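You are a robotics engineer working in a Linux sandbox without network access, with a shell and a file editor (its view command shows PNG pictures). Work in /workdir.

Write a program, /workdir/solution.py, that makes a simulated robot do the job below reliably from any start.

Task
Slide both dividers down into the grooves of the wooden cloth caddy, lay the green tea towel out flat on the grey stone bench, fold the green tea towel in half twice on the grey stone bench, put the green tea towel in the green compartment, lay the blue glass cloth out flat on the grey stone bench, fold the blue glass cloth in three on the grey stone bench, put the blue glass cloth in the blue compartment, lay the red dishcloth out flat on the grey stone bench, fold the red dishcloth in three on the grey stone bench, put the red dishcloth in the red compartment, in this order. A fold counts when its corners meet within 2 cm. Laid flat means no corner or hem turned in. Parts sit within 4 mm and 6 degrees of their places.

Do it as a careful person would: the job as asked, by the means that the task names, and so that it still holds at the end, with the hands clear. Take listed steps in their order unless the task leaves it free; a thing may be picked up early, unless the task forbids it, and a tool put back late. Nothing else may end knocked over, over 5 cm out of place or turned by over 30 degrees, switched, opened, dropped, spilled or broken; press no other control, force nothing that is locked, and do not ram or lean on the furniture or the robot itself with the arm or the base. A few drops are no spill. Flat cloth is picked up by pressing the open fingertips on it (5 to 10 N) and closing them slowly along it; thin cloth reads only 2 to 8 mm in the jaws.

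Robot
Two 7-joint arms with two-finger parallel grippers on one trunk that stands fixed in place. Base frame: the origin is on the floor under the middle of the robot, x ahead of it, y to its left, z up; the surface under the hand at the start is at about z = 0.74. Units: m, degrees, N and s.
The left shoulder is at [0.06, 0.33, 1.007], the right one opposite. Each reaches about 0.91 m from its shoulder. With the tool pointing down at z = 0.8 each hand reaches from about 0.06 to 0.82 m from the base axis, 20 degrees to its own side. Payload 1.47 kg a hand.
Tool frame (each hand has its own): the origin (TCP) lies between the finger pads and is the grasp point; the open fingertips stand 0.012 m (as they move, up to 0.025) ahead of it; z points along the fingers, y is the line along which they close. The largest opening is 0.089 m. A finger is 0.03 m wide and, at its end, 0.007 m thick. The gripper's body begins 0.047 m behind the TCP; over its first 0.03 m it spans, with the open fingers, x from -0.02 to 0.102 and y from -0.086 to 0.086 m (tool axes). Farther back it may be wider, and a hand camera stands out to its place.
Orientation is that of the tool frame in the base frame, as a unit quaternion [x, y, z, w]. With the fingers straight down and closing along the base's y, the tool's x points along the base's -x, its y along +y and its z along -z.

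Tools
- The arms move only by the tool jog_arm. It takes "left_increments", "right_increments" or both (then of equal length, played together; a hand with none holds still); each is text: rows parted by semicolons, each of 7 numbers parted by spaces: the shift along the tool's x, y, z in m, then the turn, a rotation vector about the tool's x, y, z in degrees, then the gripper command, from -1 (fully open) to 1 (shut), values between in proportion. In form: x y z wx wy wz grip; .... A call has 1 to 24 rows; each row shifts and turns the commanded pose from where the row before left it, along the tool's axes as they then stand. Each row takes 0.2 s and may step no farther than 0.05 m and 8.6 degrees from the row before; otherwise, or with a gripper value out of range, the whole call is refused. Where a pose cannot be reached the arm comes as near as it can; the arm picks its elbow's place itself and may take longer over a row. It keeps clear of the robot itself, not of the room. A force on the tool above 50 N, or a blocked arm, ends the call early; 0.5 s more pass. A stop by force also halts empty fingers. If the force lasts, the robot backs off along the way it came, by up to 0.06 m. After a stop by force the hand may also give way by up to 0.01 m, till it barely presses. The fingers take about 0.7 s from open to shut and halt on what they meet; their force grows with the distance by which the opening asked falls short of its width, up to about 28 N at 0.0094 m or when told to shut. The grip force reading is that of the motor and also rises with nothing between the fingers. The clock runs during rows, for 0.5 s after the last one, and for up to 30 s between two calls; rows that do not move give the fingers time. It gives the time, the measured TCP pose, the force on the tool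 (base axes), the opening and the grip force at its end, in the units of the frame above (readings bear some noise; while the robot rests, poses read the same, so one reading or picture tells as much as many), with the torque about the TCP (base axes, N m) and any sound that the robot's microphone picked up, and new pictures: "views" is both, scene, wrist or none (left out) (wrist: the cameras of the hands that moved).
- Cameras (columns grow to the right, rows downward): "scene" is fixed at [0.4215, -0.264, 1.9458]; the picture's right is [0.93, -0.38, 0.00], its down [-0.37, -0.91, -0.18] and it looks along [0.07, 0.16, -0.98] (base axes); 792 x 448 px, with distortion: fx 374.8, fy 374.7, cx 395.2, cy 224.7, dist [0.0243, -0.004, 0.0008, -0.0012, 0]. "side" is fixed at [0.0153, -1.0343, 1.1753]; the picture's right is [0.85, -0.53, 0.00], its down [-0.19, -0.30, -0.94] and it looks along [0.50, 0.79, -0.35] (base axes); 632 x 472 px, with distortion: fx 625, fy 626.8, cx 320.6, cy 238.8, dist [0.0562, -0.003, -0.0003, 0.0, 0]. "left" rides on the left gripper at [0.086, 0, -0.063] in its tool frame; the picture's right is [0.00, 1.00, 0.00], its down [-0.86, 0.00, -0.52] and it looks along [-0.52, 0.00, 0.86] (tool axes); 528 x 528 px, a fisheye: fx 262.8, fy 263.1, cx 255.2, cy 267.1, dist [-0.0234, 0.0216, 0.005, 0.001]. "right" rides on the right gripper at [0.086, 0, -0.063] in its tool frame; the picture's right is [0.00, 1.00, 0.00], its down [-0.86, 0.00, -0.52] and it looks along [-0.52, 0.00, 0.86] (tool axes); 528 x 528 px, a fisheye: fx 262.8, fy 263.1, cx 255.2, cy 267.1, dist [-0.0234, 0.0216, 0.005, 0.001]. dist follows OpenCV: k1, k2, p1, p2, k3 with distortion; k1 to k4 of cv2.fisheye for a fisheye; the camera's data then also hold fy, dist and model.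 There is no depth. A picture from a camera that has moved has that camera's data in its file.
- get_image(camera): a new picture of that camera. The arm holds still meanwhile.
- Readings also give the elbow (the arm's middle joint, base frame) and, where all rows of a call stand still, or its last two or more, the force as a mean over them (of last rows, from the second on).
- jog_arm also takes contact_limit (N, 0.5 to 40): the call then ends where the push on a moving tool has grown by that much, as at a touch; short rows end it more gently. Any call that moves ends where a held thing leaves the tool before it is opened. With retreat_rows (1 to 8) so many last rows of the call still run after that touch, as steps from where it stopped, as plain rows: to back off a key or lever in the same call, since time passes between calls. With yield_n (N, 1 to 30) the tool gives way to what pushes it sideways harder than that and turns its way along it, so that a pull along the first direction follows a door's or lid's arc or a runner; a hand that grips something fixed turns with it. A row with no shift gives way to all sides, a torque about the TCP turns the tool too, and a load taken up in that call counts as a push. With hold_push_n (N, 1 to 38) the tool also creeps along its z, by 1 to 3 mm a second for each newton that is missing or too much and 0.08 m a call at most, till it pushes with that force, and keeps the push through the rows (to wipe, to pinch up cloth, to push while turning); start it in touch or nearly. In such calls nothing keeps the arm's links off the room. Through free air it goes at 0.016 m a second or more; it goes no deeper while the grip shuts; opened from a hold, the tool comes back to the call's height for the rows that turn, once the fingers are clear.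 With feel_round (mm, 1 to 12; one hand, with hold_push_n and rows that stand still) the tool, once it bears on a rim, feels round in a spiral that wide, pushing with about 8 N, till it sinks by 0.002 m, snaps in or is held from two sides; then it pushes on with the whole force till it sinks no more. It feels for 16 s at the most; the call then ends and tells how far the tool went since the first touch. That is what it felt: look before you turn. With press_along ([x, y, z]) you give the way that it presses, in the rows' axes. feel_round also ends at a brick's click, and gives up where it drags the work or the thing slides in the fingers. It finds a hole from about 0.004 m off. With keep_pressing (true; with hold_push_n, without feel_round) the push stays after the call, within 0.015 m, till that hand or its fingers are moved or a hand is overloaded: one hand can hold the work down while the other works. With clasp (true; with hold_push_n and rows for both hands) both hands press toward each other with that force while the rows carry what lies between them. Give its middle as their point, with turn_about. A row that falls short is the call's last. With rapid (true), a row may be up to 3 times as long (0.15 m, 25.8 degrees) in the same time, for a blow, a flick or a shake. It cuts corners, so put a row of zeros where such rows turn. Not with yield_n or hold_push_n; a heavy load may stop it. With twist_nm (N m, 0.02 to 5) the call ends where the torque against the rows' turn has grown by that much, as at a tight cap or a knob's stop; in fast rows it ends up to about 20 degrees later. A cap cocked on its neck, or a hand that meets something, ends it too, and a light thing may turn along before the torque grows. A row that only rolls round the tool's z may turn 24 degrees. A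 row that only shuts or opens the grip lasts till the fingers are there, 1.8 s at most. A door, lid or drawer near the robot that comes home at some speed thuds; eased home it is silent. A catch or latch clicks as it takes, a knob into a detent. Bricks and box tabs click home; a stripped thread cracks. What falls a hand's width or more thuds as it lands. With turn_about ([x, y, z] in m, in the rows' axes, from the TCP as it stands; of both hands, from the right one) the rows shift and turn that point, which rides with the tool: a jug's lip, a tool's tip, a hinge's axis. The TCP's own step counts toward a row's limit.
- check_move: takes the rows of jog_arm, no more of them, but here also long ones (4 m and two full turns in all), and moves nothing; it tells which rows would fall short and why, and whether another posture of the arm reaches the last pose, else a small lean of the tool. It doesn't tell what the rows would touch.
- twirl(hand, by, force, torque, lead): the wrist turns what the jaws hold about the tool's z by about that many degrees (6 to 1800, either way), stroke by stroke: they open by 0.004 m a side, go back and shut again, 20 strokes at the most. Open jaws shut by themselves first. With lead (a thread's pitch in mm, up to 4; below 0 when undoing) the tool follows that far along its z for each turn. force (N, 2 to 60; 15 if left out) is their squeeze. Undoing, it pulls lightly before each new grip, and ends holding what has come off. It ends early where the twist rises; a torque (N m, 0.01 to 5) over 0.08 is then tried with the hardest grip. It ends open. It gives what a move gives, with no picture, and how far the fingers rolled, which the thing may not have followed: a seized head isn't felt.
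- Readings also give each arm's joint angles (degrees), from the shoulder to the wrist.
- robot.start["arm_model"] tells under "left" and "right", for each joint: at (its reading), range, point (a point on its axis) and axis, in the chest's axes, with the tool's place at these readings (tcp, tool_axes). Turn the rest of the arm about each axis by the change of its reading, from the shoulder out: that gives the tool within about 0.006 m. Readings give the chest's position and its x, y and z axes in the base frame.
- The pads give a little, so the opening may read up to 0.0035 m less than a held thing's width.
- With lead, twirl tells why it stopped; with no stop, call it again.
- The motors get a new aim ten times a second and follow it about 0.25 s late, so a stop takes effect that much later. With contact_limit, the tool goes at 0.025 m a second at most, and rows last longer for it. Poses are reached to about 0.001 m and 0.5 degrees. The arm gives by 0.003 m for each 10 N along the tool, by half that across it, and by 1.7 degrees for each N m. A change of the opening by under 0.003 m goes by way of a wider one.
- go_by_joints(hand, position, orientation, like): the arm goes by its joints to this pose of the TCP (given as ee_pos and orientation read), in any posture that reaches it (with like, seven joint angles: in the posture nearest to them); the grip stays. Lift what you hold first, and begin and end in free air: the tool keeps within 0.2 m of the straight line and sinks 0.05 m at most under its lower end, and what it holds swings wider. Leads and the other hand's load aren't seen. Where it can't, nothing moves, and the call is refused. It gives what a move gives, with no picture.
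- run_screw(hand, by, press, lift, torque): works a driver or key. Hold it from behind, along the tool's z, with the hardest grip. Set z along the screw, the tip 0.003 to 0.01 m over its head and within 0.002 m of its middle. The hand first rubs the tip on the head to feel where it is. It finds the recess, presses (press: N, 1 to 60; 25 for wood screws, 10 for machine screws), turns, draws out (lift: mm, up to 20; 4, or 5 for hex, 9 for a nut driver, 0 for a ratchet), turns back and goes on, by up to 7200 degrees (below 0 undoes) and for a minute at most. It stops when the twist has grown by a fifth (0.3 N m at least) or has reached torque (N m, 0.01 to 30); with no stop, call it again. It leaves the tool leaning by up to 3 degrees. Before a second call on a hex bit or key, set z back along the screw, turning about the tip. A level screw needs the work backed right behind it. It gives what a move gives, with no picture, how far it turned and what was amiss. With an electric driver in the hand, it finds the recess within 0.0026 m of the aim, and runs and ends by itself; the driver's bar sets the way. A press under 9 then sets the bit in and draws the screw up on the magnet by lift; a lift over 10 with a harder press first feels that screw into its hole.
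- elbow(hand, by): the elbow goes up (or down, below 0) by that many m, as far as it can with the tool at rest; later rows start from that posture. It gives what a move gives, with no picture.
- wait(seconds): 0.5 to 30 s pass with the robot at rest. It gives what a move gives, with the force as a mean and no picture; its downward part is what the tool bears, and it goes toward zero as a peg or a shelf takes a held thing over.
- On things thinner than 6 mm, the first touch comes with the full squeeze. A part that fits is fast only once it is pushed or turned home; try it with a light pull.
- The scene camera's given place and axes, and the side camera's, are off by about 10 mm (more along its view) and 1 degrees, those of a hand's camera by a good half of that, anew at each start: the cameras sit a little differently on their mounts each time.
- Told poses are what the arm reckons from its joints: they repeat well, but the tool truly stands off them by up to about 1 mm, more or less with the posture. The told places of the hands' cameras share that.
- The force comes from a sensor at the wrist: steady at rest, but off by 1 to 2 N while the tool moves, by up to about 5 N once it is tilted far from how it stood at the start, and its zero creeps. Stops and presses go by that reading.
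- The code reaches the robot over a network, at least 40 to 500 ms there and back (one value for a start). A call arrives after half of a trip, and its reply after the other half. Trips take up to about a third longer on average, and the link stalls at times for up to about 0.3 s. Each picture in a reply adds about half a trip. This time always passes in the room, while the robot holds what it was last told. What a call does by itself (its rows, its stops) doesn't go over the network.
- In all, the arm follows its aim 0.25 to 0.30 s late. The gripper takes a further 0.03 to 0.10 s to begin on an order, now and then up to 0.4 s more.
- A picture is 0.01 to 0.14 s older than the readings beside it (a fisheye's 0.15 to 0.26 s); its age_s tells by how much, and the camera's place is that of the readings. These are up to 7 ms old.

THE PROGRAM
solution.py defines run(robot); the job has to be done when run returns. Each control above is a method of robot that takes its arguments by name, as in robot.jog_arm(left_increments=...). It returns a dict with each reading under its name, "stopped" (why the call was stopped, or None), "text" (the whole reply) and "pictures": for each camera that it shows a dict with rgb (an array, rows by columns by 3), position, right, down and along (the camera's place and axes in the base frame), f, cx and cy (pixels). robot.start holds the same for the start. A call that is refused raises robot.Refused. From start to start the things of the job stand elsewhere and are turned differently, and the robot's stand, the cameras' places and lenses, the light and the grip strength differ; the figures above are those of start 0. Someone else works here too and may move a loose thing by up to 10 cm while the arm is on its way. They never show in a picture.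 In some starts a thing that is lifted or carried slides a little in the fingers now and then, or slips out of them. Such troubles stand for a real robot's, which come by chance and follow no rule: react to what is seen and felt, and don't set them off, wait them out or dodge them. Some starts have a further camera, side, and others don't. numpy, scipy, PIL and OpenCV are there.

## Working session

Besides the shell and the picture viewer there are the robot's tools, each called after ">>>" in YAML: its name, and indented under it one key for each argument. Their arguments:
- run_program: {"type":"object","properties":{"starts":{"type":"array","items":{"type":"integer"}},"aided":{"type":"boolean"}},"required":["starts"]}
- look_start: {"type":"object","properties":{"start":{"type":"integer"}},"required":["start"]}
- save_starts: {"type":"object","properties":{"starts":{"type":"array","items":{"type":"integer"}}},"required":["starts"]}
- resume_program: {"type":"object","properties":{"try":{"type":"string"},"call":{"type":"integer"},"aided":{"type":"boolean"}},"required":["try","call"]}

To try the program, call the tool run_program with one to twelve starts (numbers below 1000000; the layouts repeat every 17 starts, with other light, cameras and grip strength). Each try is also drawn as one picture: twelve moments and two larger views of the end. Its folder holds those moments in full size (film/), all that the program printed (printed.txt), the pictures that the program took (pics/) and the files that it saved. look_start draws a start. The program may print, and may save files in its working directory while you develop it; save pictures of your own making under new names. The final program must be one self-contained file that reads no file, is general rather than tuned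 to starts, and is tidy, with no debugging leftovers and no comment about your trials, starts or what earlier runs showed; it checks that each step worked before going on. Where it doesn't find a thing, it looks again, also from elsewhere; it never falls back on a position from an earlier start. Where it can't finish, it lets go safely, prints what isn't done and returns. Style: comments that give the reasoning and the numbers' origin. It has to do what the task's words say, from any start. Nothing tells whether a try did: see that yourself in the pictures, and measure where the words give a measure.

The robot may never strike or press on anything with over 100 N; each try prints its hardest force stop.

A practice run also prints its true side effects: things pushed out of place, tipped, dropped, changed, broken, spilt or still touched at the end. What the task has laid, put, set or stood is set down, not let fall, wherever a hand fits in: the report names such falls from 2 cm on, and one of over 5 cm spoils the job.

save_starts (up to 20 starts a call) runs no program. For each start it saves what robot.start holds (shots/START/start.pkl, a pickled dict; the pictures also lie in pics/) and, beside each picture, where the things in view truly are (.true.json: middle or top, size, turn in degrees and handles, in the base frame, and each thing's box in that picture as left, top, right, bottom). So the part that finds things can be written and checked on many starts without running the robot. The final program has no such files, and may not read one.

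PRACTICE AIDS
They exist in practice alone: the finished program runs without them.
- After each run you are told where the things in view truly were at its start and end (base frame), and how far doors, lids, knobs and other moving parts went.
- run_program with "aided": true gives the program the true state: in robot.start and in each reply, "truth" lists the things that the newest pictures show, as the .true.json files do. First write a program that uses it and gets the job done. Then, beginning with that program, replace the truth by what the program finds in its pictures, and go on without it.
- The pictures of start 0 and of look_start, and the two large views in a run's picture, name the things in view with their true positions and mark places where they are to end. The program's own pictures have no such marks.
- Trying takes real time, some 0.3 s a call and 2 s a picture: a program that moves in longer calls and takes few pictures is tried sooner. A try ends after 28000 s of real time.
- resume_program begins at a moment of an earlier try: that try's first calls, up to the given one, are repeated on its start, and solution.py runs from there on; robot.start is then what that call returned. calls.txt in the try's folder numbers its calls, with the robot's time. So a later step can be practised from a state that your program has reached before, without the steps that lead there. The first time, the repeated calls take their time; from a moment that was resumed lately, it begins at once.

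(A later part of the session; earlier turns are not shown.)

```bash
cd /workdir/dev; cat src/j_job.py; cat devlog.py; cat x10.py; cat rlib.py | head -60; cat build.py
```

```text
# ---------------------------------------------------------------- the job

def clear_lane(work, cloth, waiting):
    """See to it that this cloth, and no other, lies in the lane. A neighbour may cling to one that is carried."""
    for _ in range(10):
        views = work.lane_views()
        present = [c for c in (cloth, *waiting) if any(c.shows_in_lane(view) for view in views)]
        if present == [cloth]:
            return
        if present:
            present[-1].park()
        else:
            cloth.fetch()
    raise Trouble("the cloths do not come apart")


def put_away(work, cloth, waiting):
    clear_lane(work, cloth, waiting)
    cloth.stow(cloth.fold(cloth.lay_flat()))


def withdraw(work):
    """Set down what is held and lift both hands clear."""
    for step in (work.put_down, lambda: work.set_gap({h: 0.04 for h in HANDS}), *(lambda h=h: work.rise(h, 0.9) for h in HANDS)):
        try:
            step()
        except (Trouble, work.robot.Refused):
            pass


def attempt(work, step):
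    """Do a step over until its own checks pass. Gives the last trouble if they never do."""
    for _ in range(10):
        try:
            return step()
        except TimeoutError as trouble:
            return trouble
        except (Trouble, work.robot.Refused) as trouble:
            DEV.log("TROUBLE", trouble)  #DEV
            last = trouble
            withdraw(work)
    return last


def run(robot):
    work = Hands(robot)
    DEV.work = work  #DEV
    cloths = [Folder(work, colour, parking) for colour, parking in (("green", -0.8), ("blue", -0.8), ("red", -1.0))]
    steps = {"finding the caddy": work.survey, "setting the dividers": lambda: Dividers(work).set_both()}
    for i, cloth in enumerate(cloths):
        steps[f"folding and stowing the {cloth.colour} cloth"] = lambda i=i: put_away(work, cloths[i], cloths[i + 1:])
    for i, step in enumerate(steps.values()):
        DEV.log("STATE step", list(steps)[i], f"t{time.time() - DEV.t0:.0f}")  #DEV
        trouble = attempt(work, step)
        if trouble:
            print(f"Not done: {', '.join(list(steps)[i:])} ({trouble}).")
            break
    else:
        print("Done.")
    withdraw(work)

# ======== development logger (never in the final build)
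import time, pickle, traceback
np.set_printoptions(precision=4, suppress=True, linewidth=200)
def mm(a): return np.round(np.array(a)*1000).astype(int).tolist()
class Dev:
    work = None
    def __init__(s): s.f = None
    def open(s, robot):
        s.r = robot; s.start = robot.start; s.Refused = robot.Refused; s.n = 0; s.f = open("log.txt", "w"); s.t0 = time.time()
        s.truth = {}; s.last = robot.start; s.focus = None
        if "arm_model" not in s.start:
            s.start = dict(robot.wait(seconds=0.5)); s.last = s.start
            s.start["arm_model"] = {"left": {"point": [[.06, .33, 0]], "axis": [[0, 0, -1]]}, "right": {"point": [[.06, -.33, 0]], "axis": [[0, 0, 1]]}}
        s.keep(s.start)
    def log(s, *a):
        if s.f: print(*a, file=s.f, flush=True)
        else: print(*a)
    def img(s, name, rgb):
        if s.f: cv2.imwrite(f"d{s.n:04d}_{name}.jpg", np.ascontiguousarray(np.clip(rgb, 0, 255).astype(np.uint8)[..., ::-1]))
    def keep(s, out):
        seen = {}
        for t in out.get("truth") or []: seen.setdefault(t["name"], []).append(t)
        s.truth.update(seen); s.seen = seen
        for cam, p in (out.get("pictures") or {}).items():
            s.pics[cam] = p
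            q = dict(p); q["rgb"] = cv2.imencode(".jpg", p["rgb"][..., ::-1], [cv2.IMWRITE_JPEG_QUALITY, 97, cv2.IMWRITE_JPEG_SAMPLING_FACTOR, cv2.IMWRITE_JPEG_SAMPLING_FACTOR_444])[1]
            pickle.dump({"pic": q, "read": {k: v for k, v in s.last.items() if k not in ("pictures", "text", "truth")}, "truth": seen, "mount": s.work and s.work.mount}, open(f"p{s.n:04d}_{cam}.pkl", "wb"))
    def cloth(s, colour):
        return [t for k, v in s.truth.items() for t in v if k.startswith(colour) and "own_corners" in t][0]
    pics = {}; picks = {}; rng = np.random.default_rng(); limit = 5200
    def pick(s, name, options):
        s.picks[name] = v = options[s.rng.integers(len(options))]; return v
    def corners(s, c): return np.array(s.cloth(c.colour)["own_corners"]) if s.truth else np.zeros((4, 3))
    def draw(s, o, name="", marks=(), text=""):
        im = np.ascontiguousarray(np.clip(o.rgb * 1.25, 0, 255).astype(np.uint8)); P = lambda p: tuple(int(np.clip(v, -999, 999)) for v in ((np.array(p)[:2] - o.grid.low) / o.grid.cell)[::-1])
        if s.arrow: cv2.arrowedLine(im, P(s.arrow[0]), P(s.arrow[1]), (255, 160, 0), 1); s.arrow = None
        for c in marks: cv2.circle(im, P(c), 2, (255, 255, 0), -1)
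        for c in s.corners(o): cv2.circle(im, P(c), 3, (0, 255, 255), 1)
        cv2.putText(im, text, (2, im.shape[0] - 4), 0, 0.6, (0, 0, 0), 2); s.img(o.colour[0] + name, im)
    arrow = None
    def state(s, c, o, p):
        T = s.cloth(c.colour) if s.truth else {"lies_open": None}
        s.log("STATE", s.n, c.colour, f"t{time.time()-s.t0:.0f} fill {p.fill:.2f} true", T["lies_open"], *(("short", mm(p.short), "blunt", mm(p.blunt), "FLAT" * bool(p.flat)) if p.opened else ()))
        s.draw(o, "", p.corners, f"{p.fill:.2f}" + (f" s{p.short.max()*1000:.0f} b{p.blunt.max()*1000:.0f}" if p.opened else ""))
        if time.time() - s.t0 > s.limit + 500 * p.flat: raise TimeoutError
    def miss(s, c, name):
        C = s.corners(c); d = lambda a, b: round(1000 * norm(C[a] - C[b]))
        if c.colour == "green": return [d(0, 1), d(3, 2), d(0, 3), d(1, 2), d(0, 2), d(1, 3)]
        if d(0, 1) + d(2, 3) > d(0, 3) + d(1, 2): C = C[[0, 3, 2, 1]]
        a = unit((C[2] + C[3] - C[0] - C[1])[:2]); b = across(a) * np.sign(across(a) @ (C[1] - C[0])[:2] + 1e-9)
        return mm([(C[1] - C[0])[:2] @ b, (C[2] - C[3])[:2] @ b, (C[1] - C[0])[:2] @ a, (C[2] - C[3])[:2] @ a])
    def skew(s, c):
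        C = s.corners(c); return mm(norm(C[0] - C[2]) - norm(C[1] - C[3])), mm(C[:, 2] - .741)
    def result(s, c, name, o=None, quad=None, extra=()):
        q = quad or Quad(o); C = s.corners(c)
        s.log("RESULT", s.n, name, s.miss(c, name), "z", mm(C[:, 2] - .741), "len", mm(q.lengths), *extra, s.picks or "", "C", mm(C[:, :2] - q.corners.mean(axis=0))); s.picks = {}
        if o: s.draw(o, "_" + name, q.corners)
    def hanging(s, c, d):
        if not s.truth: return
        w = c.work; s.get_image(camera="scene"); C = s.corners(c) - (w.pose("right").tip + w.pose("left").tip) / 2
        s.log("HANG", mm(np.column_stack([C[:, :2] @ d, C[:, :2] @ across(d), C[:, 2]])), [w.pose(h).lean.round().tolist() for h in HANDS])
    fumbles = []
    def fumble(s, w, goal):
        if s.fumbles and s.fumbles.pop(0):
            part = s.rng.uniform(0.15, 0.95); s.log("BOARD dropped at", round(part, 2)); w.go("right", w.pose("right").toward(goal, part), speed=0.15)
            w.go("right", w.pose("right").toward(goal, 0.1).but(gap=0.03), goal.but(gap=0.03).shifted(UP * 0.02), speed=0.15); raise Trouble("test drop")
    snaps = True
    def snap(s, hand, name):
        if s.snaps: s.img(name, s.work.picture(hand)["rgb"] * 1.25)
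    def track(s, c):
        if not s.truth or not s.snaps: return
        s.get_image(camera="scene"); p = c.work.pose("right"); s.log("TRACK", mm(p.tip - [0, 0, .74]), p.lean.round(), round(p.yaw), mm(s.corners(c) - [0, 0, .74]))
    def pinched(s, w, hands, layers, attempt):
        s.log("LAYERS", layers, "try", attempt, mm(max(w.gathered[h] for h in hands)), s.picks.get("hump"), {h[0]: (round(w.gap(h) * 1000, 1), round(norm(w.pose(h).lean))) for h in hands})
    def stowed(s, c, white):
        w = c.work; v0 = COMPARTMENTS[c.colour][0]; v = View(balanced(s.pics["right"]), w.mount["right"])
        s.log("WHITE", len(white), len(white) and mm(np.percentile(white - [0, v0], [1, 99], axis=0)))
        g = Grid([-0.17, v0 - 0.1], [0.17, v0 + 0.1], 0.75, 0.001); im = np.ascontiguousarray(np.clip(1.25 * v.sample(at(w.caddy.to_base(g.xy), 0.752)), 0, 255).astype(np.uint8)); C = s.corners(c)
        for p in w.caddy.to_own(C): cv2.circle(im, tuple(int(np.clip(x, -999, 999)) for x in ((p - g.low) / g.cell)[::-1]), 3, (0, 255, 255), 1)
        s.img(c.colour[0] + "_stowed", im.transpose(1, 0, 2)); s.log("RESULT", s.n, "stowed", s.miss(c, ""), "z", mm(C[:, 2] - .746), s.picks, "C", mm(w.caddy.to_own(C) - [0, v0]), s.truth and s.cloth(c.colour)["top_z"]); s.picks = {}
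    def __getattr__(s, name):
        f = getattr(s.r, name)
        def call(**kw):
            t = time.time(); out = f(**kw); s.n += 1
            if "left_ee_pos" in out: s.last = out
            s.keep(out); L = s.last
            k = {a: (b.count(";") + 1 if a.endswith("increments") else b) for a, b in kw.items()}
            s.log(f"#{s.n} {name} {k} real {time.time()-t:.0f}/{time.time()-s.t0:.0f} sim {L['time_s']}" + (f" STOP {out['stopped']}" if out.get("stopped") else ""))
            for h in HANDS:
                if name != "check_move" and (h + "_increments" in kw or kw.get("hand") == h):
                    s.log("     ", h[0], L[h+"_ee_pos"], "F", L[h+"_contact_force"], "T", L[h+"_wrist_torque"], "gap", L[h+"_finger_gap"], L[h+"_finger_force"], "elb", np.round(L[h+"_elbow"], 2), np.round(L[h+"_joint angles"]).astype(int))
            for line in out["text"].split("\n"):
                if not line.startswith(("left_", "right_", "time_s", "chest", "taken", "stopped", "stops so")) and "joints allow" not in line: s.log("      !", line)
            if out.get("pictures") and s.focus:
                for k, v in s.seen.items():
                    if k.startswith(s.focus) and "own_corners" in v[0]: s.log("      TRUE", v[0]["own_corners"], "open", v[0]["lies_open"], "top", v[0]["top_z"], {a: b for a, b in v[0].items() if a not in ("name", "own_corners", "lies_open", "top_z", "corners")})
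            return out
        return call
DEV = Dev()
def run(robot):
    DEV.open(robot)
    try: main(DEV)
    except TimeoutError: pass
    except Exception:
        DEV.log(traceback.format_exc()); print(traceback.format_exc()[-200:])
def main(robot):
    w,c=begin(robot); w.travel({"left":w.aside("left",[0,-0.1])}); w.measure_front(); DEV.log("bench",w.front,w.back,w.left_wall)
    o=c.see()
    if c.colour=="green": o=c.fold(o)
    c.stow(o)
CASES={}
def begin(robot):
    t=min(CASES,key=lambda t:abs(t-robot.start["time_s"])); colour,caddy,bench,mounts=CASES[t]
    w=DEV.work=Hands(robot); w.caddy=Frame(*caddy); w.front,w.back,w.left_wall=bench; w.mount.update({k:np.array(v) for k,v in mounts.items()}); w.seated=list(GROOVES)
    DEV.log("bench",*bench); DEV.log("fit caddy",np.array(caddy))
    DEV.focus=colour; c=Folder(w,colour,-0.6); c.place=np.array([w.front+0.25,w.lane_middle(0.3)]); return w,c
CASES[367.4]=("blue",[0.5464, -0.2586, 265.2558],[0.234, 0.786, 0.536],{'left': [0.00293, 0.00135, 0.00439, -0.02614, -0.40778, 0.66667], 'right': [-0.00063, -0.00364, -0.0098, -0.08679, -0.09006, -0.36682], 'scene': [0.0, 0.0, 0.0, 0.0, 0.0, 0.0]})
CASES[376.8]=("green",[0.5295, -0.2241, 72.5755],[0.231, 0.786, 0.536],{'left': [0.01033, 0.0012, -0.00262, -0.37983, 0.18892, 0.00921], 'right': [0.00099, -0.00374, -0.00829, -0.10202, 0.07344, -0.22426], 'scene': [0.0, 0.0, 0.0, 0.0, 0.0, 0.0]})
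CASES[346.3]=("green",[0.4618, -0.2958, 90.2581],[0.226, 0.792, 0.536],{'left': [0.00208, -0.00188, -0.00276, -0.44641, -0.72863, -0.42816], 'right': [0.00223, -0.00267, 0.00117, -0.02581, -0.12956, -0.33501], 'scene': [0.0, 0.0, 0.0, 0.0, 0.0, 0.0]})
CASES[281.9]=("green",[0.585, -0.1746, 265.6829],[0.325, 0.888, 0.584],{'left': [0.0018, 0.00176, -0.00778, -0.06294, -0.04656, 0.2209], 'right': [-0.00317, -0.00661, -0.00225, -0.72788, 0.18554, 0.38306], 'scene': [0.0, 0.0, 0.0, 0.0, 0.0, 0.0]})
import sys,glob,re,os
os.chdir('/workdir/dev')
src="\n\n".join(open(f).read() for f in sorted(glob.glob('src/*.py')))
if '--final' in sys.argv:
    src="\n".join(l for l in src.split("\n") if not l.rstrip().endswith('#DEV'))
else:
    src=src.replace("def run(robot)","def main(robot)")+open('devlog.py').read()+open('lay.py').read()
    open('lib.py','w').write(src)
    if '--lib' in sys.argv: sys.exit()
    for f in sys.argv[1:]: src+="\n"+open(f).read()
compile(src,'solution.py','exec')
open('/workdir/solution.py','w').write(src)
```

```bash
cd /workdir/dev; cat src/h_cloth.py
```

```text
# ---------------------------------------------------------------- laying a cloth flat

TIME_LIMIT = 9000  # s on the robot's clock; five times what the job takes when little has to be done over


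class Lost(Trouble):
    """The cloth is not in the lane."""


class Cloth:
    def __init__(self, work, colour, parking_y):
        self.work, self.colour = work, colour
        self.long, self.short = CLOTH_SIZE[colour]
        self.diagonal = float(np.hypot(self.long, self.short))
        self.place = None  # where it is in the lane
        self.parking_y = parking_y
        self.held = []  # where the hands last let go of it

    def shows_in_lane(self, view):
        outline = find_cloth(view, self.colour, self.work)
        if outline is None or outline.centre[1] < self.work.lane_right() - 0.03:
            return None
        self.place = (outline.rim.min(axis=0) + outline.rim.max(axis=0)) / 2
        return outline

    def see(self):
        w = self.work
        if w.read["time_s"] > TIME_LIMIT:
            raise TimeoutError("it takes too long")
        for height in (0.31, 0.33, 0.36, 0.4):
            outline = self.shows_in_lane(w.look_down(self.place, height))
            if outline and (outline.whole or height == 0.4):
                return outline
            if not outline and not any(self.shows_in_lane(view) for view in w.lane_views()):
                break
        raise Lost("the cloth was not found")

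    def work_place(self, width):
        """Where the middle of something this wide is best put for both hands to work on it."""
        return np.array([max(self.work.front + 0.26, 0.51), self.work.lane_middle(width)])

    def was_held(self, xy):
        return any(norm(xy - spot) < 0.06 for spot in self.held)

    def lay_flat(self):
        """Hanging and trailing opens the heap, but the cloth remembers its creases, and small flaps
        stay turned in. Those on top are swept out; those beneath come on top when it is turned over."""
        best, stalls, turned_over = 0.0, 0, False
        for cycle in range(24):
            try:
                outline = self.see()
                spread = Spread(outline)
                DEV.state(self, outline, spread)  #DEV
                if spread.opened:
                    outline, spread = self.sweep_out(outline, spread)
                # One that is flat from the outset could not be folded where it lay.
                if spread.flat and cycle > 0:
                    return outline
                stalls, best = (0, spread.fill) if spread.fill > best + 0.03 else (stalls + 1, best)
                turned_over = not turned_over and (stalls == 3 or stalls > 0 and spread.fill > 0.88)
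                if stalls > 4 or not self.lay_by_two(outline, turned_over):
                    self.lay_by_one(outline.tips)
                    best = 0.0
            except Lost:
                raise
            except Trouble as trouble:
                DEV.log("TROUBLE", trouble)  #DEV
                self.work.put_down()
                turned_over = False
        raise Trouble("it would not lie flat")

    def sweep_out(self, outline, spread):
        """Sweep toward the corners of the hems that are too short, for as long as that helps."""
        def merit():
            return spread.fill - np.maximum(spread.short, 0).sum() - spread.blunt.sum()

        best, in_vain = merit(), []
        for _ in range(10):
            options = []
            for i in range(4):
                for j, direction in (((i + 1) % 4, unit(spread.hems[i])), (i, -unit(spread.hems[i]))):
                    lack = (spread.corners[j] - spread.shown[j]) @ direction
                    need = max(spread.short[i], 1.5 * spread.blunt[j])
                    alike = [norm(xy - spread.shown[j]) < 0.1 for xy, way in in_vain if way @ direction > 0.7]
                    other = (2 * i + 1 - j) % 4
                    # A crease across the hem's other corner explains why it is short.
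                    blameless = spread.angles[other] > 115 and spread.angles[j] < 100 and spread.short[i - 2] < 0.012 and spread.blunt[j] < 0.006
                    if need > 0.009 and not any(alike) and (self.was_held(spread.shown[j]) or not blameless):
                        rank = need * (1 + self.was_held(spread.shown[j])) + 0.5 * lack + 2 * spread.blunt[j]
                        options.append((rank / (1 + 2 * len(alike)), j, other, direction, min(max(need, lack), 0.09)))
            if spread.flat or not spread.opened or not options or len(in_vain) == 3:
                break
            _, j, other, direction, depth = max(options, key=lambda option: option[0])
            in_vain.append((spread.shown[j], direction))
            if self.sweep(outline, spread.shown[j], spread.shown[other], direction, depth):
                outline = self.see()
                spread = Spread(outline)
                DEV.state(self, outline, spread)  #DEV
            if merit() > best + 0.012:
                best, in_vain = merit(), []
        return outline, spread

    def sweep(self, outline, corner, far_corner, direction, depth):
        """One hand holds the far end of a hem down, while the other grazes along it and off its corner.
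        That unrolls a flap and drives out ridges. Across the weave the cloth would only be pulled askew."""
        w = self.work
        inward = across(direction) * np.sign(across(direction) @ (outline.centre - corner))
        start = outline.nearest(corner - (depth + 0.03) * direction - 0.03 * inward) + 0.018 * inward
        way = ((corner - start) @ direction + depth + 0.006) * direction
        end = np.clip(start + way, [0.29, w.lane_right() + 0.035], [w.back - 0.055, w.left_wall - 0.065])
        shift = end - start - way
        if norm(shift) > 0.012:
            spot = outline.centre + 0.06 * unit(shift)
            w.slide(either_hand(Hold(spot, bearing(shift), 0.08, 90)), spot, spot + shift)
            start, far_corner, self.place = start + shift, far_corner + shift, self.place + shift
        anchor = far_corner + 0.04 * direction + 0.025 * inward
        for spot in (anchor, (2 * anchor + start) / 3 + 0.04 * inward, anchor + 0.1 * inward):
            holds = Hold(start, bearing(direction) + 90, 0.012, 45, way=end - start), Hold(spot, bearing(direction), 0.025, 90)
            plans = [(*plan, hand) for hand in HANDS for plan in [w.pair_plan(dict(zip((hand, OTHER[hand]), holds)))] if plan]
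            if plans:
                break
        else:
            DEV.log("SWEEP none", start, end)  #DEV
            return False
        _, poses, hand = min(plans, key=lambda plan: plan[0])
        w.touch_down(poses, 5, rows=8)
        grazing = w.pose(hand).shifted(UP * 0.002)
        w.go(hand, grazing)
        first = w.force(hand)  #DEV
        stop = w.go(hand, grazing.shifted(at(end - start, 0)), contact_limit=8)
        DEV.log("SWEEP", hand[0], mm(depth), DEV.picks, "pitch", round(poses[hand].lean @ direction), "F", first[2], "anchor", w.force(OTHER[hand]), stop); DEV.picks = {}; DEV.arrow = (start, end)  #DEV
        w.back_off(HANDS)
        return True

    def take_tip(self, hand, tips):
        """Pinch the likeliest corner that this hand reaches; gives the corner's bearing less the hand's yaw."""
        w = self.work
        options = [(0.12 * cost - tip.trust, pose, tip) for tip in tips
                   if tip.xy[0] > w.front + 0.012 and corner_hold(tip).xy[0] > w.front + 0.025
                   for cost, pose in w.pinch_poses(hand, corner_hold(tip, 45))[:1]]
        if not options:
            return None
        _, pose, tip = min(options, key=lambda option: option[0])
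        DEV.log("ONE", hand, tip.xy, round(tip.trust, 2))  #DEV
        w.travel({OTHER[hand]: w.aside(OTHER[hand], tip.xy)})
        w.pinch({hand: pose})
        return tip.outward - pose.yaw

    def lay_by_one(self, tips):
        """Hung from any point and drawn across the lane, a cloth trails one of its own corners."""
        w = self.work
        offset = self.take_tip("left", tips)
        if offset is None:
            raise Trouble("no edge of the cloth is within reach")
        length, y = self.diagonal - 0.045, w.lane_middle(0.2)
        start = np.array([w.front + 0.09, y])
        end = np.array([w.back - 0.08, min(y + 0.7 * length, w.left_wall - 0.13)])
        end = start + unit(end - start) * min(norm(end - start), length + 0.12)
        here = w.pose("left")
        yaw = min(w.yaws("left", (start + end) / 2, bearing(end - start) - offset + 180, 360, -6), key=lambda y: abs(y - here.yaw))
        w.carry({"left": aloft(here.tip[:2] + 0.15 * (start - here.tip[:2]), 0.6 * length, here.yaw + 0.4 * (yaw - here.yaw))},
                {"left": aloft(start, length + 0.04, yaw)})
        w.check_hold(["left"])
        self.place = (start + end) / 2
        w.trail(lambda xy, height: {"left": aloft(xy, height, yaw)}, length, start, end)
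        self.held = []
        w.let_go(["left"])

    def lay_by_two(self, outline, turn_over):
        """Hang the cloth between both hands, draw it taut and lay it down. Tells whether two tips lent themselves to it."""
        w = self.work
        tips = [t for t in outline.tips if t.xy[0] > w.front + 0.008 and corner_hold(t).xy[0] > w.front + 0.022]
        pairs = []
        for left in tips:
            for right in tips:
                line = left.xy - right.xy
                if 0.11 < norm(line) < self.diagonal - 0.05 and abs(wrap(bearing(line) - 90)) < 115:
                    behind = np.mean((outline.inside - right.xy) @ across(unit(line)) < 0)
                    # Best are two open corners with a whole hem between them, and all the cloth on one
                    # side of it. What was held last time cannot have fallen open, so it is left to hang now.
                    hem = max(np.exp(-((norm(line) - side) / 0.025) ** 2) for side in (self.long, self.short))
                    merit = (sum(t.trust + 0.6 * t.clean - 0.2 * self.was_held(t.xy) for t in (left, right))
                             + 0.5 * hem * min(left.clean, right.clean) + 0.5 * norm(line) / self.long
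                             - 2 * min(behind, 1 - behind) + 0.1 * behind)
                    pairs.append((merit, {"left": left, "right": right}, 1.0 if behind > 0.5 else -1.0))
        plans = []
        for merit, pair, body in sorted(pairs, key=lambda p: -p[0])[:8]:
            turn = wrap(90 - bearing(pair["left"].xy - pair["right"].xy))
            # In the air each corner shall point as it will on the bench.
            turns = {h: turn + np.clip(wrap(bearing([-body, SIDE[h]]) - pair[h].outward - turn), -50, 50) for h in HANDS}
            plan = w.pair_plan({h: corner_hold(pair[h], way=-0.018 * SIDE[h] * heading(90 - turn)) for h in HANDS}, lambda h, pose: max(
                abs(pose.yaw + turns[h] - w.middle_yaw(h, [0.45, w.lane_middle(self.long) + SIDE[h] * self.long / 2])) - 140, 0) / 12)
            if plan:
                plans.append((merit - 0.05 * plan[0], plan[1], turns, turn, body, pair))
        if not plans or max(p[0] for p in plans) < 0.9:
            return False
        merit, poses, turns, turn, body, pair = max(plans, key=lambda p: p[0])
        DEV.log("TWO", round(merit, 2), [(t.xy, round(t.trust, 2), round(t.clean, 2)) for t in pair.values()], "turn", round(turn), "body", body, "over", turn_over)  #DEV
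        self.held = [t.xy for t in pair.values()]
        w.pinch(poses, {h: -SIDE[h] * heading(90 - turn) for h in HANDS})
        held = np.array([w.pose(h).tip[:2] for h in HANDS])
        span = norm(held[0] - held[1]) - 0.004

        def both(centre, height, part=1.0):
            half = heading(90 - turn * (1 - part)) * span / 2
            return {h: aloft(centre + SIDE[h] * half, height, poses[h].yaw + part * turns[h]) for h in HANDS}

        def run(length):
            near = np.clip(w.back - 0.23 - length, w.front + 0.06, max(w.front + 0.06, 0.34))
            ends = np.array([[min(near + length + 0.16, w.back - 0.07), 0], [near, 0]]) + [0, w.lane_middle(self.long)]
            return ends if (body > 0) != turn_over else ends[::-1]

        # A corner leaves the jaws level, so the cloth hangs 45 mm less than it is long.
        length = self.short - 0.045
        origin, start = held.mean(axis=0), run(length)[0]
        w.carry(*(both(origin + part * (start - origin), (length + 0.045) * min(1, 0.25 + 1.2 * part), part)
                  for part in np.linspace(0.1, 1, 6)))
        w.check_hold(HANDS)
        span = max(self.long + 0.01, span + 0.02)
        w.carry(both(start, length + 0.045), contact_limit=3)
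        span = norm(w.pose("left").tip - w.pose("right").tip) - 0.008
        DEV.log("SPAN", round(span + 0.008, 3))  #DEV
        if span < self.long - 0.09 or min(t.trust for t in pair.values()) < 0.5:
            length = self.long - 0.03
        start, end = run(length)
        w.carry(both(start, length + 0.045))
        self.place = (start + 2 * end) / 3
        w.trail(both, length, start, end)
        self.held = [w.pose(h).tip[:2] for h in HANDS]
        w.let_go(HANDS) if turn_over else w.smooth_off(HANDS, {h: (0, -SIDE[h]) for h in HANDS})
        return True

    def park(self):
        """Clear the lane: put the cloth on the free bench beyond the tray, with one corner trailing."""
        for _ in range(4):
            tips = self.see().tips
            if self.take_tip("right", tips) is not None:
                return self.ferry(*(np.array([self.work.front + x, self.parking_y]) for x in (0.27, 0.12)), 150)
            self.lay_by_one(tips)
        raise Trouble("the right hand does not reach it")

    def fetch(self):
        """Bring the cloth into the lane from where it waits, or from wherever it has fallen."""
        w = self.work
        for spot in ([w.front + 0.2, self.parking_y], w.caddy.centre, *([w.front + 0.25, y] for y in (-0.6, -0.85, -1.05))):
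            outline = find_cloth(w.look_right(np.array(spot)), self.colour, w, anywhere=True)
            if outline and norm(outline.centre - spot) > 0.09:
                outline = find_cloth(w.look_right(outline.centre), self.colour, w, anywhere=True)
            if outline:
                tips = [t for t in outline.tips if w.free_floor(t.xy[None])[0] > 0.045 and w.from_caddy(at(t.xy, 0)[None])[0] > 0]
                if self.take_tip("right", tips) is None:
                    self.take_anywhere(outline.inside)
                break
        else:
            self.take_anywhere(w.caddy.to_base(self.in_compartment()))
        self.ferry(np.array([w.front + 0.38, w.lane_right() + 0.15]), np.array([w.front + 0.1, w.lane_right() + 0.31]), 200)
        self.held = []

    def take_anywhere(self, points):
        """Pinch a cloth that lies on or in something: at one of its points, with a free floor beneath."""
        w = self.work
        if len(points) < 50:
            raise Trouble("the cloth is nowhere on the bench")
        merit = np.minimum(w.free_floor(points), 0.045) - 0.1 * np.linalg.norm(points - points.mean(axis=0), axis=1)
        for spot in points[np.argsort(-merit)[:400:20]]:
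            floor = BENCH_Z if w.from_caddy(at(spot, 0)[None])[0] > 0 else CADDY_FLOOR
            for _, pose in w.pinch_poses("right", Hold(spot, w.caddy.yaw + 90, 0.04, 45, floor))[:1]:
                DEV.log("ONE anywhere", spot)  #DEV
                return w.pinch({"right": pose})
        raise Trouble("the cloth lies out of reach")

    def in_compartment(self):
        """The cloth's white lines over the floor of its own colour, as points in the caddy's axes."""
        w = self.work
        middle, width = COMPARTMENTS[self.colour]
        for _ in range(3):
            before = w.caddy
            view = w.look_right(before.to_base([0, middle]), 0.27)
            w.see_caddy(view.picture)
            if w.caddy.apart(before) < 0.02:
                break
        grid = Grid((-0.14, middle - width / 2 + 0.004), (0.14, middle + width / 2 - 0.004), 0, 0.002)
        rgb = view.sample(at(w.caddy.to_base(grid.xy), CADDY_FLOOR + 0.005))
        weakest = rgb.min(axis=-1)
        return grid.xy[(weakest > 1.6 * np.percentile(weakest, 40) + 8) & (woodiness(rgb) < 0.12)]

    def ferry(self, start, end, yaw):
        """Take the cloth that the right hand has pinched over the caddy, and trail it from start to end."""
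        w = self.work
        here, length = w.pose("right"), self.diagonal - 0.045
        # Straight up first, so that it drags no neighbour along.
        lifted = here.tip[:2] + 0.05 * unit(w.shoulder["right"][:2] - here.tip[:2])
        lifted[0] = max(lifted[0], w.front + 0.12)
        w.carry({"right": aloft(lifted, length + 0.02, (here.yaw + yaw) / 2)})
        w.check_hold(["right"])
        w.carry(*({"right": aloft(xy, length + 0.09, yaw)} for xy in (lifted + 0.1 * (start - lifted), start)))
        self.place = (start + end) / 2
        w.trail(lambda xy, height: {"right": aloft(xy, height, yaw)}, length, start, end)
        w.let_go(["right"])
        w.rise("right", 0.95)
```

```bash
cd /workdir/dev; cat tg.py; python3 tg.py 039 | head -60
```

```text
import sys,glob,re,numpy as np,cv2
ims=[]
for run in sys.argv[1:]:
  for d in sorted(glob.glob(f'../runs/{run}_start*'),key=lambda d:int(d.split('start')[1])):
    L=open(d+'/log.txt').read()
    for m in re.finditer(r'RESULT (\d+) fold192x135 (\[[^\]]*\])((?:(?!RESULT \d+ fold).)*?)RESULT (\d+) stowed (\[[^\]]*\])',L,re.S):
        out=[]
        for t in re.findall(r'TRACK (\[.*?\]) \[.*?\] (\S+) (\[\[.*\]\])',m[3]):
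            C=np.array(eval(t[2])); tip=np.array(eval(t[0])); y=np.radians(float(t[1])); R=np.array([[-np.sin(y),np.cos(y),0],[-np.cos(y),-np.sin(y),0],[0,0,1]]); P=(C-tip)@R.T
            out.append(str(np.ptp(P,axis=0).round().astype(int).tolist()).replace(' ',''))
        print(d.split('start')[1],max(eval(m[2])),*out,max(eval(m[5])),re.findall(r'SCOOP first (\S+ \S+)',m[3]),re.findall(r'SCOOP ([\d.]+ \S+)',m[3]))
        if run==sys.argv[1]:
            a=cv2.imread(f'{d}/d{int(m[4]):04d}_g_stowed.jpg')[:,20:320]; n=[int(x) for x in re.findall(r'#(\d+) get_image',m[3])]
            s=[cv2.resize(cv2.imread(f)[40:480,40:480],(200,200)) for k in n for f in glob.glob(f'{d}/d{k:04d}_scoop[03].jpg')]
            im=np.hstack([*s[:2],a]); cv2.putText(im,d.split('start')[1],(2,16),0,.6,(0,255,255),2); ims.append(im)
while len(ims)%2: ims.append(ims[0]*0)
cv2.imwrite('/tmp/m.png',np.vstack([np.hstack(ims[i:i+2]) for i in range(0,len(ims),2)]))
105 17 [13,9,5] [13,9,5] [27,21,12] [28,31,6] [16,35,6] 39 ['7.6 19.1'] ['7.6 19.1']
106 17 [13,10,9] [13,10,9] [18,18,25] [45,18,40] [42,32,0] 51 ['14.4 21.5'] ['14.4 21.5']
107 20 [8,12,14] [7,12,13] [42,6,15] [26,23,14] [9,19,7] 21 ['7.5 17.7'] ['7.5 17.7']
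108 20 [16,17,14] [16,17,14] [32,14,17] [32,15,19] [4,11,14] 18 ['6.0 14.4'] ['5.7 23.1']
109 26 [7,25,5] [7,25,5] [31,14,9] [28,14,9] [8,11,16] 17 ['6.3 6.9'] ['5.3 21.1']
110 12 [7,12,5] [6,12,3] [22,25,31] [17,19,35] [36,22,10] 42 ['4.8 28.0'] ['4.8 28.0']
111 15 [15,8,8] [15,9,8] [30,10,34] [28,12,34] [35,18,6] 35 ['13.6 24.8'] ['13.6 24.8']
112 30 [18,14,18] [18,14,18] [45,106,72] [38,152,29] [87,131,42] 164 ['11.8 23.5'] ['11.8 23.5']
112 32 [20,25,14] [20,25,14] [47,20,24] [46,20,22] [21,25,25] 35 ['4.9 28.2'] ['4.9 28.2']
114 21 [22,20,10] [21,21,8] [17,19,24] [18,24,24] [33,29,1] 42 ['3.6 28.0'] ['3.6 28.0']
115 67 [62,40,6] [61,40,7] [28,48,32] [43,42,28] [36,48,5] 47 ['7.1 17.4'] ['7.1 17.4']
118 16 [14,10,14] [14,10,14] [33,12,12] [30,13,13] [33,21,8] 36 ['14.1 23.9'] ['14.1 23.9']
119 32 [15,5,15] [18,5,17] [49,18,24] [50,26,33] [24,29,15] 37 ['7.7 14.8'] ['7.3 10.6']
```

```bash
cd /workdir/dev; cat src/a_motion.py
```

```text
import itertools
import re
import time

import cv2
import numpy as np
from scipy import ndimage
from scipy.optimize import least_squares
from scipy.spatial.transform import Rotation

HANDS = ("left", "right")
OTHER = {"left": "right", "right": "left"}
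SIDE = {"left": 1.0, "right": -1.0}
FULL_GAP = 0.089
EMPTY_GAP = 0.0008  # cloth reads 2 mm or more in the jaws
UPPER_ARM, FOREARM = 0.298, 0.351
BENCH_Z = 0.74
BASE_PLATE_Z = 0.728  # the plate on which the arms stand
CORNERS = np.array([[-1, -1], [1, -1], [1, 1], [-1, 1]])
UP = np.array([0.0, 0.0, 1.0])


class Trouble(Exception):
    """A step went wrong in a way that calls for a new look and a new attempt."""


class NoRoom(Trouble):
    """A move was not begun, because an arm would have hit something."""


# ---------------------------------------------------------------- geometry

def norm(v):
    return float(np.linalg.norm(v))


def unit(v):
    return np.asarray(v, float) / max(norm(v), 1e-9)


def heading(deg):
    return np.array([np.cos(np.radians(deg)), np.sin(np.radians(deg))])


def bearing(v):
    return float(np.degrees(np.arctan2(v[1], v[0])))


def across(v):
    return np.array([-v[1], v[0]])


def wrap(deg, period=360.0):
    return (deg + period / 2) % period - period / 2


def at(xy, z):
    """Plan positions (one or many) lifted to the height z."""
    xy = np.asarray(xy, float)[..., :2]
    return np.concatenate([xy, np.broadcast_to(z, xy.shape[:-1])[..., None]], axis=-1)


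def fit_line(points):
    """A point on the best line through the points, and its direction from the first to the last."""
    middle = points.mean(axis=0)
    direction = np.linalg.svd(points - middle, full_matrices=False)[2][0]
    return middle, direction * np.sign(direction @ (points[-1] - points[0]))


def crossing(first, second):
    (p, a), (q, b) = first, second
    return p + a * np.linalg.lstsq(np.column_stack([a, -b]), q - p, rcond=None)[0][0]


def turned(rotvec_deg):
    return cv2.Rodrigues(np.radians(np.asarray(rotvec_deg, float)))[0]


def tool_axes(yaw, lean=(0.0, 0.0)):
    """Fingers down, turned by yaw, then swung |lean| degrees toward the plan direction lean.

    The camera then looks toward heading(yaw) and the jaws close across that direction.
    """
    return turned([lean[1], -lean[0], 0]) @ turned([0, 0, yaw]) @ np.diag([-1.0, 1.0, -1.0])


def tip_length(gap):
    """Fingertips ahead of the TCP: an arc from 25 mm (shut) to 12 mm (open), per the data sheet."""
    return 0.025 - 0.013 * (gap / FULL_GAP) ** 2.6


class Pose:
    """Where a hand is or shall go. yaw is not wrapped, so that it also tells the way round."""

    def __init__(self, p, yaw, lean=(0.0, 0.0), gap=0.0):
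        self.p, self.yaw = np.array(p, float), float(yaw)
        self.lean, self.gap = np.array(lean, float), float(gap)

    def but(self, **changes):
        return Pose(**{**vars(self), **changes})

    def shifted(self, by):
        return self.but(p=self.p + by)

    def opened(self, gap):
        return tip_pose(self.tip, self.yaw, self.lean, gap)

    def toward(self, goal, part):
        return Pose(**{k: v + (vars(goal)[k] - v) * part for k, v in vars(self).items()})

    @property
    def axes(self):
        return tool_axes(self.yaw, self.lean)

    @property
    def tip(self):
        return self.p + self.axes[:, 2] * tip_length(self.gap)


def tip_pose(tip, yaw, lean=(0.0, 0.0), gap=0.0):
    """The pose that brings the point between the fingertips to tip."""
    return Pose(np.asarray(tip) - tool_axes(yaw, lean)[:, 2] * tip_length(gap), yaw, lean, gap)


# ---------------------------------------------------------------- arms

class Arms:
    """Turns poses in the base frame into rows of jog_arm, and keeps the newest readings."""

    def __init__(self, robot):
        self.robot, self.read = robot, robot.start
        chest = np.array(self.read["chest position"])
        model = robot.start["arm_model"]
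        self.shoulder = {h: chest + model[h]["point"][0] for h in HANDS}
        # The arms are mirror images: their first and last joints count in opposite senses.
        self.sense = {h: model[h]["axis"][0][2] for h in HANDS}
        self.asked_gap = {h: FULL_GAP for h in HANDS}

    def gap(self, hand):
        return self.read[hand + "_finger_gap"]

    def holds(self, hand):
        return self.asked_gap[hand] == 0 and self.gap(hand) > EMPTY_GAP

    def force(self, hand):
        return np.array(self.read[hand + "_contact_force"])

    def axes(self, hand):
        return Rotation.from_quat(self.read[hand + "_orientation"]).as_matrix()

    def pose(self, hand):
        p, axes = np.array(self.read[hand + "_ee_pos"]), self.axes(hand)
        lean = unit(axes[:2, 2]) * np.degrees(np.arctan2(norm(axes[:2, 2]), -axes[2, 2]))
        yaw = bearing(-(turned([lean[1], -lean[0], 0]).T @ axes)[:, 0])
        by_wrist = self.middle_yaw(hand, p) - self.sense[hand] * self.read[hand + "_joint angles"][6]
        return Pose(p, by_wrist + wrap(yaw - by_wrist), lean, self.asked_gap[hand])

    def middle_yaw(self, hand, p):
        """The yaw at which the last joint stands mid-range; it turns 175 degrees either way."""
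        return bearing(np.asarray(p)[:2] - self.shoulder[hand][:2]) + 180

    def yaws(self, hand, p, yaw, period=180.0, slack=25.0):
        """All yaws equal to this one, up to period, that leave the last joint some slack."""
        middle = self.middle_yaw(hand, p)
        options = middle + wrap(yaw - middle, period) + period * np.arange(-2, 3)
        return [float(y) for y in options if abs(y - middle) <= 175 - slack]

    def wrist(self, hand, pose):
        """By arm_model it lies 0.247 m behind the TCP and 0.076 m off the tool's axis, on the near side."""
        along = pose.axes[:, 2]
        behind = pose.p - 0.247 * along
        radial = unit(behind[:2] - self.shoulder[hand][:2])
        return behind - 0.076 * unit(np.cross(along, [-radial[1], radial[0], 0]))

    def stretch(self, hand, pose):
        """Distance from shoulder to wrist: 0.644 m when the arm is straight."""
        return norm(self.wrist(hand, pose) - self.shoulder[hand])

    def body(self, hand, pose):
        """Centres and radii of spheres that cover the hand and, with the elbow upright, the forearm."""
        finger, link = pose.gap / 2 + 0.005, 0.03 + 0.4 * pose.gap
        parts = np.array([[0, finger, 0, 0.017], [0, -finger, 0, 0.017], [0, link, -0.05, 0.022],
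                          [0, -link, -0.05, 0.022], [0.086, 0, -0.066, 0.024], [-0.045, 0, -0.07, 0.022],
                          [0, 0.02, -0.1, 0.043], [0, -0.02, -0.1, 0.043], [0, 0, -0.16, 0.05], [0, 0, -0.235, 0.058]])
        wrist = self.wrist(hand, pose)
        out = wrist - self.shoulder[hand]
        part = (UPPER_ARM ** 2 - FOREARM ** 2 + out @ out) / (2 * out @ out)
        rise = np.sqrt(max(UPPER_ARM ** 2 - part ** 2 * out @ out, 0))
        elbow = self.shoulder[hand] + part * out + rise * unit(UP - out * out[2] / (out @ out))
        return (np.vstack([pose.p + parts[:, :3] @ pose.axes.T, np.linspace(wrist, elbow, 5)]),
                np.r_[parts[:, 3], np.linspace(0.06, 0.08, 5)])

    def margins(self, poses):
        """The distances that the arms keep from each other and from the room, with these poses."""
        bodies = {h: self.body(h, poses.get(h) or self.pose(h)) for h in HANDS}
        (left, left_radii), (right, right_radii) = bodies.values()
        apart = np.linalg.norm(left[:, None] - right, axis=-1) - left_radii[:, None] - right_radii
        # The fingers, first in a body, are there to touch things.
        room = [self.room_around(bodies[h][0][2:]) - bodies[h][1][2:] for h in poses]
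        return np.concatenate([apart.min(axis=0), *room, [self.elbow_room(h, bodies[h][0]) for h in poses]])

    def elbow_room(self, hand, body):
        """The elbow has its housing on one side, out to 0.115 m, and it wanders. Once the upper arm
        tips back past the vertical, the elbow gives way sideways rather than backward."""
        wrist, elbow, shoulder = body[-5], body[-1], self.shoulder[hand]
        back = max((elbow - shoulder)[:2] @ heading(self.middle_yaw(hand, wrist)), 0)
        sideways = shoulder + [0, SIDE[hand] * 1.2 * back, UPPER_ARM]
        return float((self.room_around(np.array([elbow, sideways])) - [0.152, 0.12]).min())

    def clearance(self, poses):
        return float(self.margins(poses).min())

    def room_around(self, points):
        """How far each point is from what stands in the room."""
        raise NotImplementedError

    def mind_elbow(self):
        """Straight moves let the left elbow wander toward the wall, by some 6 mm a row. Near the
        wall it is raised upright again. Tells how many rows may pass before the next such check."""
        def spare():
            return self.room_around(np.array([self.read["left_elbow"]]))[0] - 0.135

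        if spare() < 0.035 and self.read["left_elbow"][1] - self.body("left", self.pose("left"))[0][-1, 1] > 0.015:
            before = spare()  #DEV
            self.read = self.robot.elbow(hand="left", by=0.08)
            DEV.log("ELBOW", round(before, 3), round(spare(), 3))  #DEV
        return int(np.clip(spare() / 0.005, 6, 24))

    def check_way(self, track):
        """The robot's own guard knows neither the room nor the cameras on the hands."""
        least = min(0.0, self.clearance(track[0]) - 0.003)
        if any(self.clearance(poses) < least for poses in track[1:]):
            DEV.log("NO ROOM", np.argmin([self.clearance(p) for p in track]), len(track), round(min(self.clearance(p) for p in track), 3), {h[0]: (p.p, round(p.yaw), p.lean.round()) for h, p in track[-1].items()})  #DEV
            raise NoRoom("there is no room for that move")

    def reaches(self, hand, pose):
        return 0.21 < self.stretch(hand, pose) < 0.632

    def within_reach(self, hand, pose):
        """The pose, leaning outward about the fingertips no more than the arm needs."""
        outward = heading(self.middle_yaw(hand, pose.p) - 180)
        for degrees in range(0, 56, 2):
            option = tip_pose(pose.tip, pose.yaw, pose.lean + outward * degrees, pose.gap)
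            if self.stretch(hand, option) < 0.625:
                break
        return option

    def play(self, rows, **options):
        """rows: for each hand a list of (shift, turn, opening) in tool axes."""
        text = {h + "_increments": "; ".join(
            " ".join(f"{v:.5f}" for v in (*shift, *turn, np.clip(1 - 2 * gap / FULL_GAP, -1, 1)))
            for shift, turn, gap in rows[h]) for h in rows}
        self.read = self.robot.jog_arm(**text, **options)
        for hand in rows:
            self.asked_gap[hand] = rows[hand][-1][2]
        return self.read["stopped"]

    def track(self, waypoints, speed):
        """Poses row by row, on straight lines from where the hands are through waypoints ({hand: Pose})."""
        hands = [h for h in HANDS if any(h in w for w in waypoints)]
        track = [{h: self.pose(h) for h in hands}]
        for waypoint in waypoints:
            start = track[-1]
            goal = {**start, **waypoint}
            # A row lasts 0.2 s and may hold 0.05 m and 8.6 degrees.
            count = max(max(norm(goal[h].p - start[h].p) / (0.2 * speed),
                            norm([goal[h].yaw - start[h].yaw, *(goal[h].lean - start[h].lean)]) / 8.0)
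                        for h in hands)
            count = max(1, int(np.ceil(count)))
            track += [{h: start[h].toward(goal[h], (i + 1) / count) for h in hands} for i in range(count)]
        return track

    def eased(self, track):
        """The track with the same fingertips, but the wrists swung as far as reach and room demand."""
        def posed(change):
            return {h: tip_pose(p.tip, p.yaw + c[0], p.lean + c[1:], p.gap)
                    for (h, p), c in zip(wanted.items(), change.reshape(-1, 3))}

        def faults(change):
            poses = posed(change)
            limits = [(self.stretch(h, p) - 0.618, 0.22 - self.stretch(h, p),
                       (abs(p.yaw - self.middle_yaw(h, p.p)) - 158) / 1000) for h, p in poses.items()]
            excess = np.maximum(np.r_[np.ravel(limits), 0.012 - self.margins(poses)], 0)
            return np.r_[excess / 0.003, change / 30, (change - before) / 40]

        out, before = track[:1], np.zeros(3 * len(track[0]))
        for wanted in track[1:]:
            if norm(faults(before)) > 0.01:
                before = least_squares(faults, before, method="lm", ftol=1e-3, max_nfev=60).x
            out.append(posed(before))
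        return out

    def carry(self, *waypoints, speed=0.24, **options):
        """Like move, where only the fingertips' way matters."""
        return self.move(*self.eased(self.track(waypoints, 0.9 * speed))[1:], speed=speed, **options)

    def move(self, *waypoints, speed=0.24, **options):
        """Go through waypoints in straight lines. Tells whether a touch ended it."""
        track = self.track(waypoints, speed)
        hands = list(track[0])
        self.check_way(track)
        while len(track) > 1:
            count = self.mind_elbow() if "left" in hands and not options else 24
            rows = {h: [(a[h].axes.T @ (b[h].p - a[h].p),
                         Rotation.from_matrix(a[h].axes.T @ b[h].axes).as_rotvec(degrees=True), b[h].gap)
                        for a, b in zip(track, track[1:count + 1])] for h in hands}
            loaded = [h for h in HANDS if self.holds(h)]
            stopped = self.play(rows, **options)
            if not stopped:
                track = track[count:]
            elif "left the tool" in stopped and all(self.gap(h) > EMPTY_GAP for h in loaded):
                # Fingers that merely rested on something set this stop off too, as they rise.
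                track = self.track(track[int(re.search(r"row (\d+)", stopped + "row 1")[1]):], speed)
            elif "contact_limit" in options:
                return True
            else:
                raise Trouble(stopped)
        return False

    def go(self, hand, *poses, **options):
        return self.move(*({hand: pose} for pose in poses), **options)

    def set_gap(self, gaps):
        self.play({h: [(np.zeros(3), np.zeros(3), gap)] for h, gap in gaps.items()})

    def swing(self, hand, pose):
        """Go there through free air and arrive with the elbow upright, where it clears the walls.
        Straight moves let the elbow wander, so every cycle of work holds one of these."""
        self.check_way([{hand: self.pose(hand).toward(pose, part)} for part in np.linspace(0, 1, 10)])
        middle, sense = self.middle_yaw(hand, pose.p), self.sense[hand]
        upright = [sense * (middle - 180), 10.0, 0.0, 100.0, 0.0, 80.0, sense * (middle - pose.yaw)]
        try:
            self.read = self.robot.go_by_joints(hand=hand, position=pose.p.tolist(), like=upright,
                                                orientation=Rotation.from_matrix(pose.axes).as_quat().tolist())
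        except self.robot.Refused as e:  #DEV
            DEV.log("SWING REFUSED", e); self.go(hand, pose.but(gap=self.asked_gap[hand]))  #DEV
        except self.robot.Refused:
            self.go(hand, pose.but(gap=self.asked_gap[hand]))
        if self.read["stopped"]:
            raise Trouble(self.read["stopped"])
```

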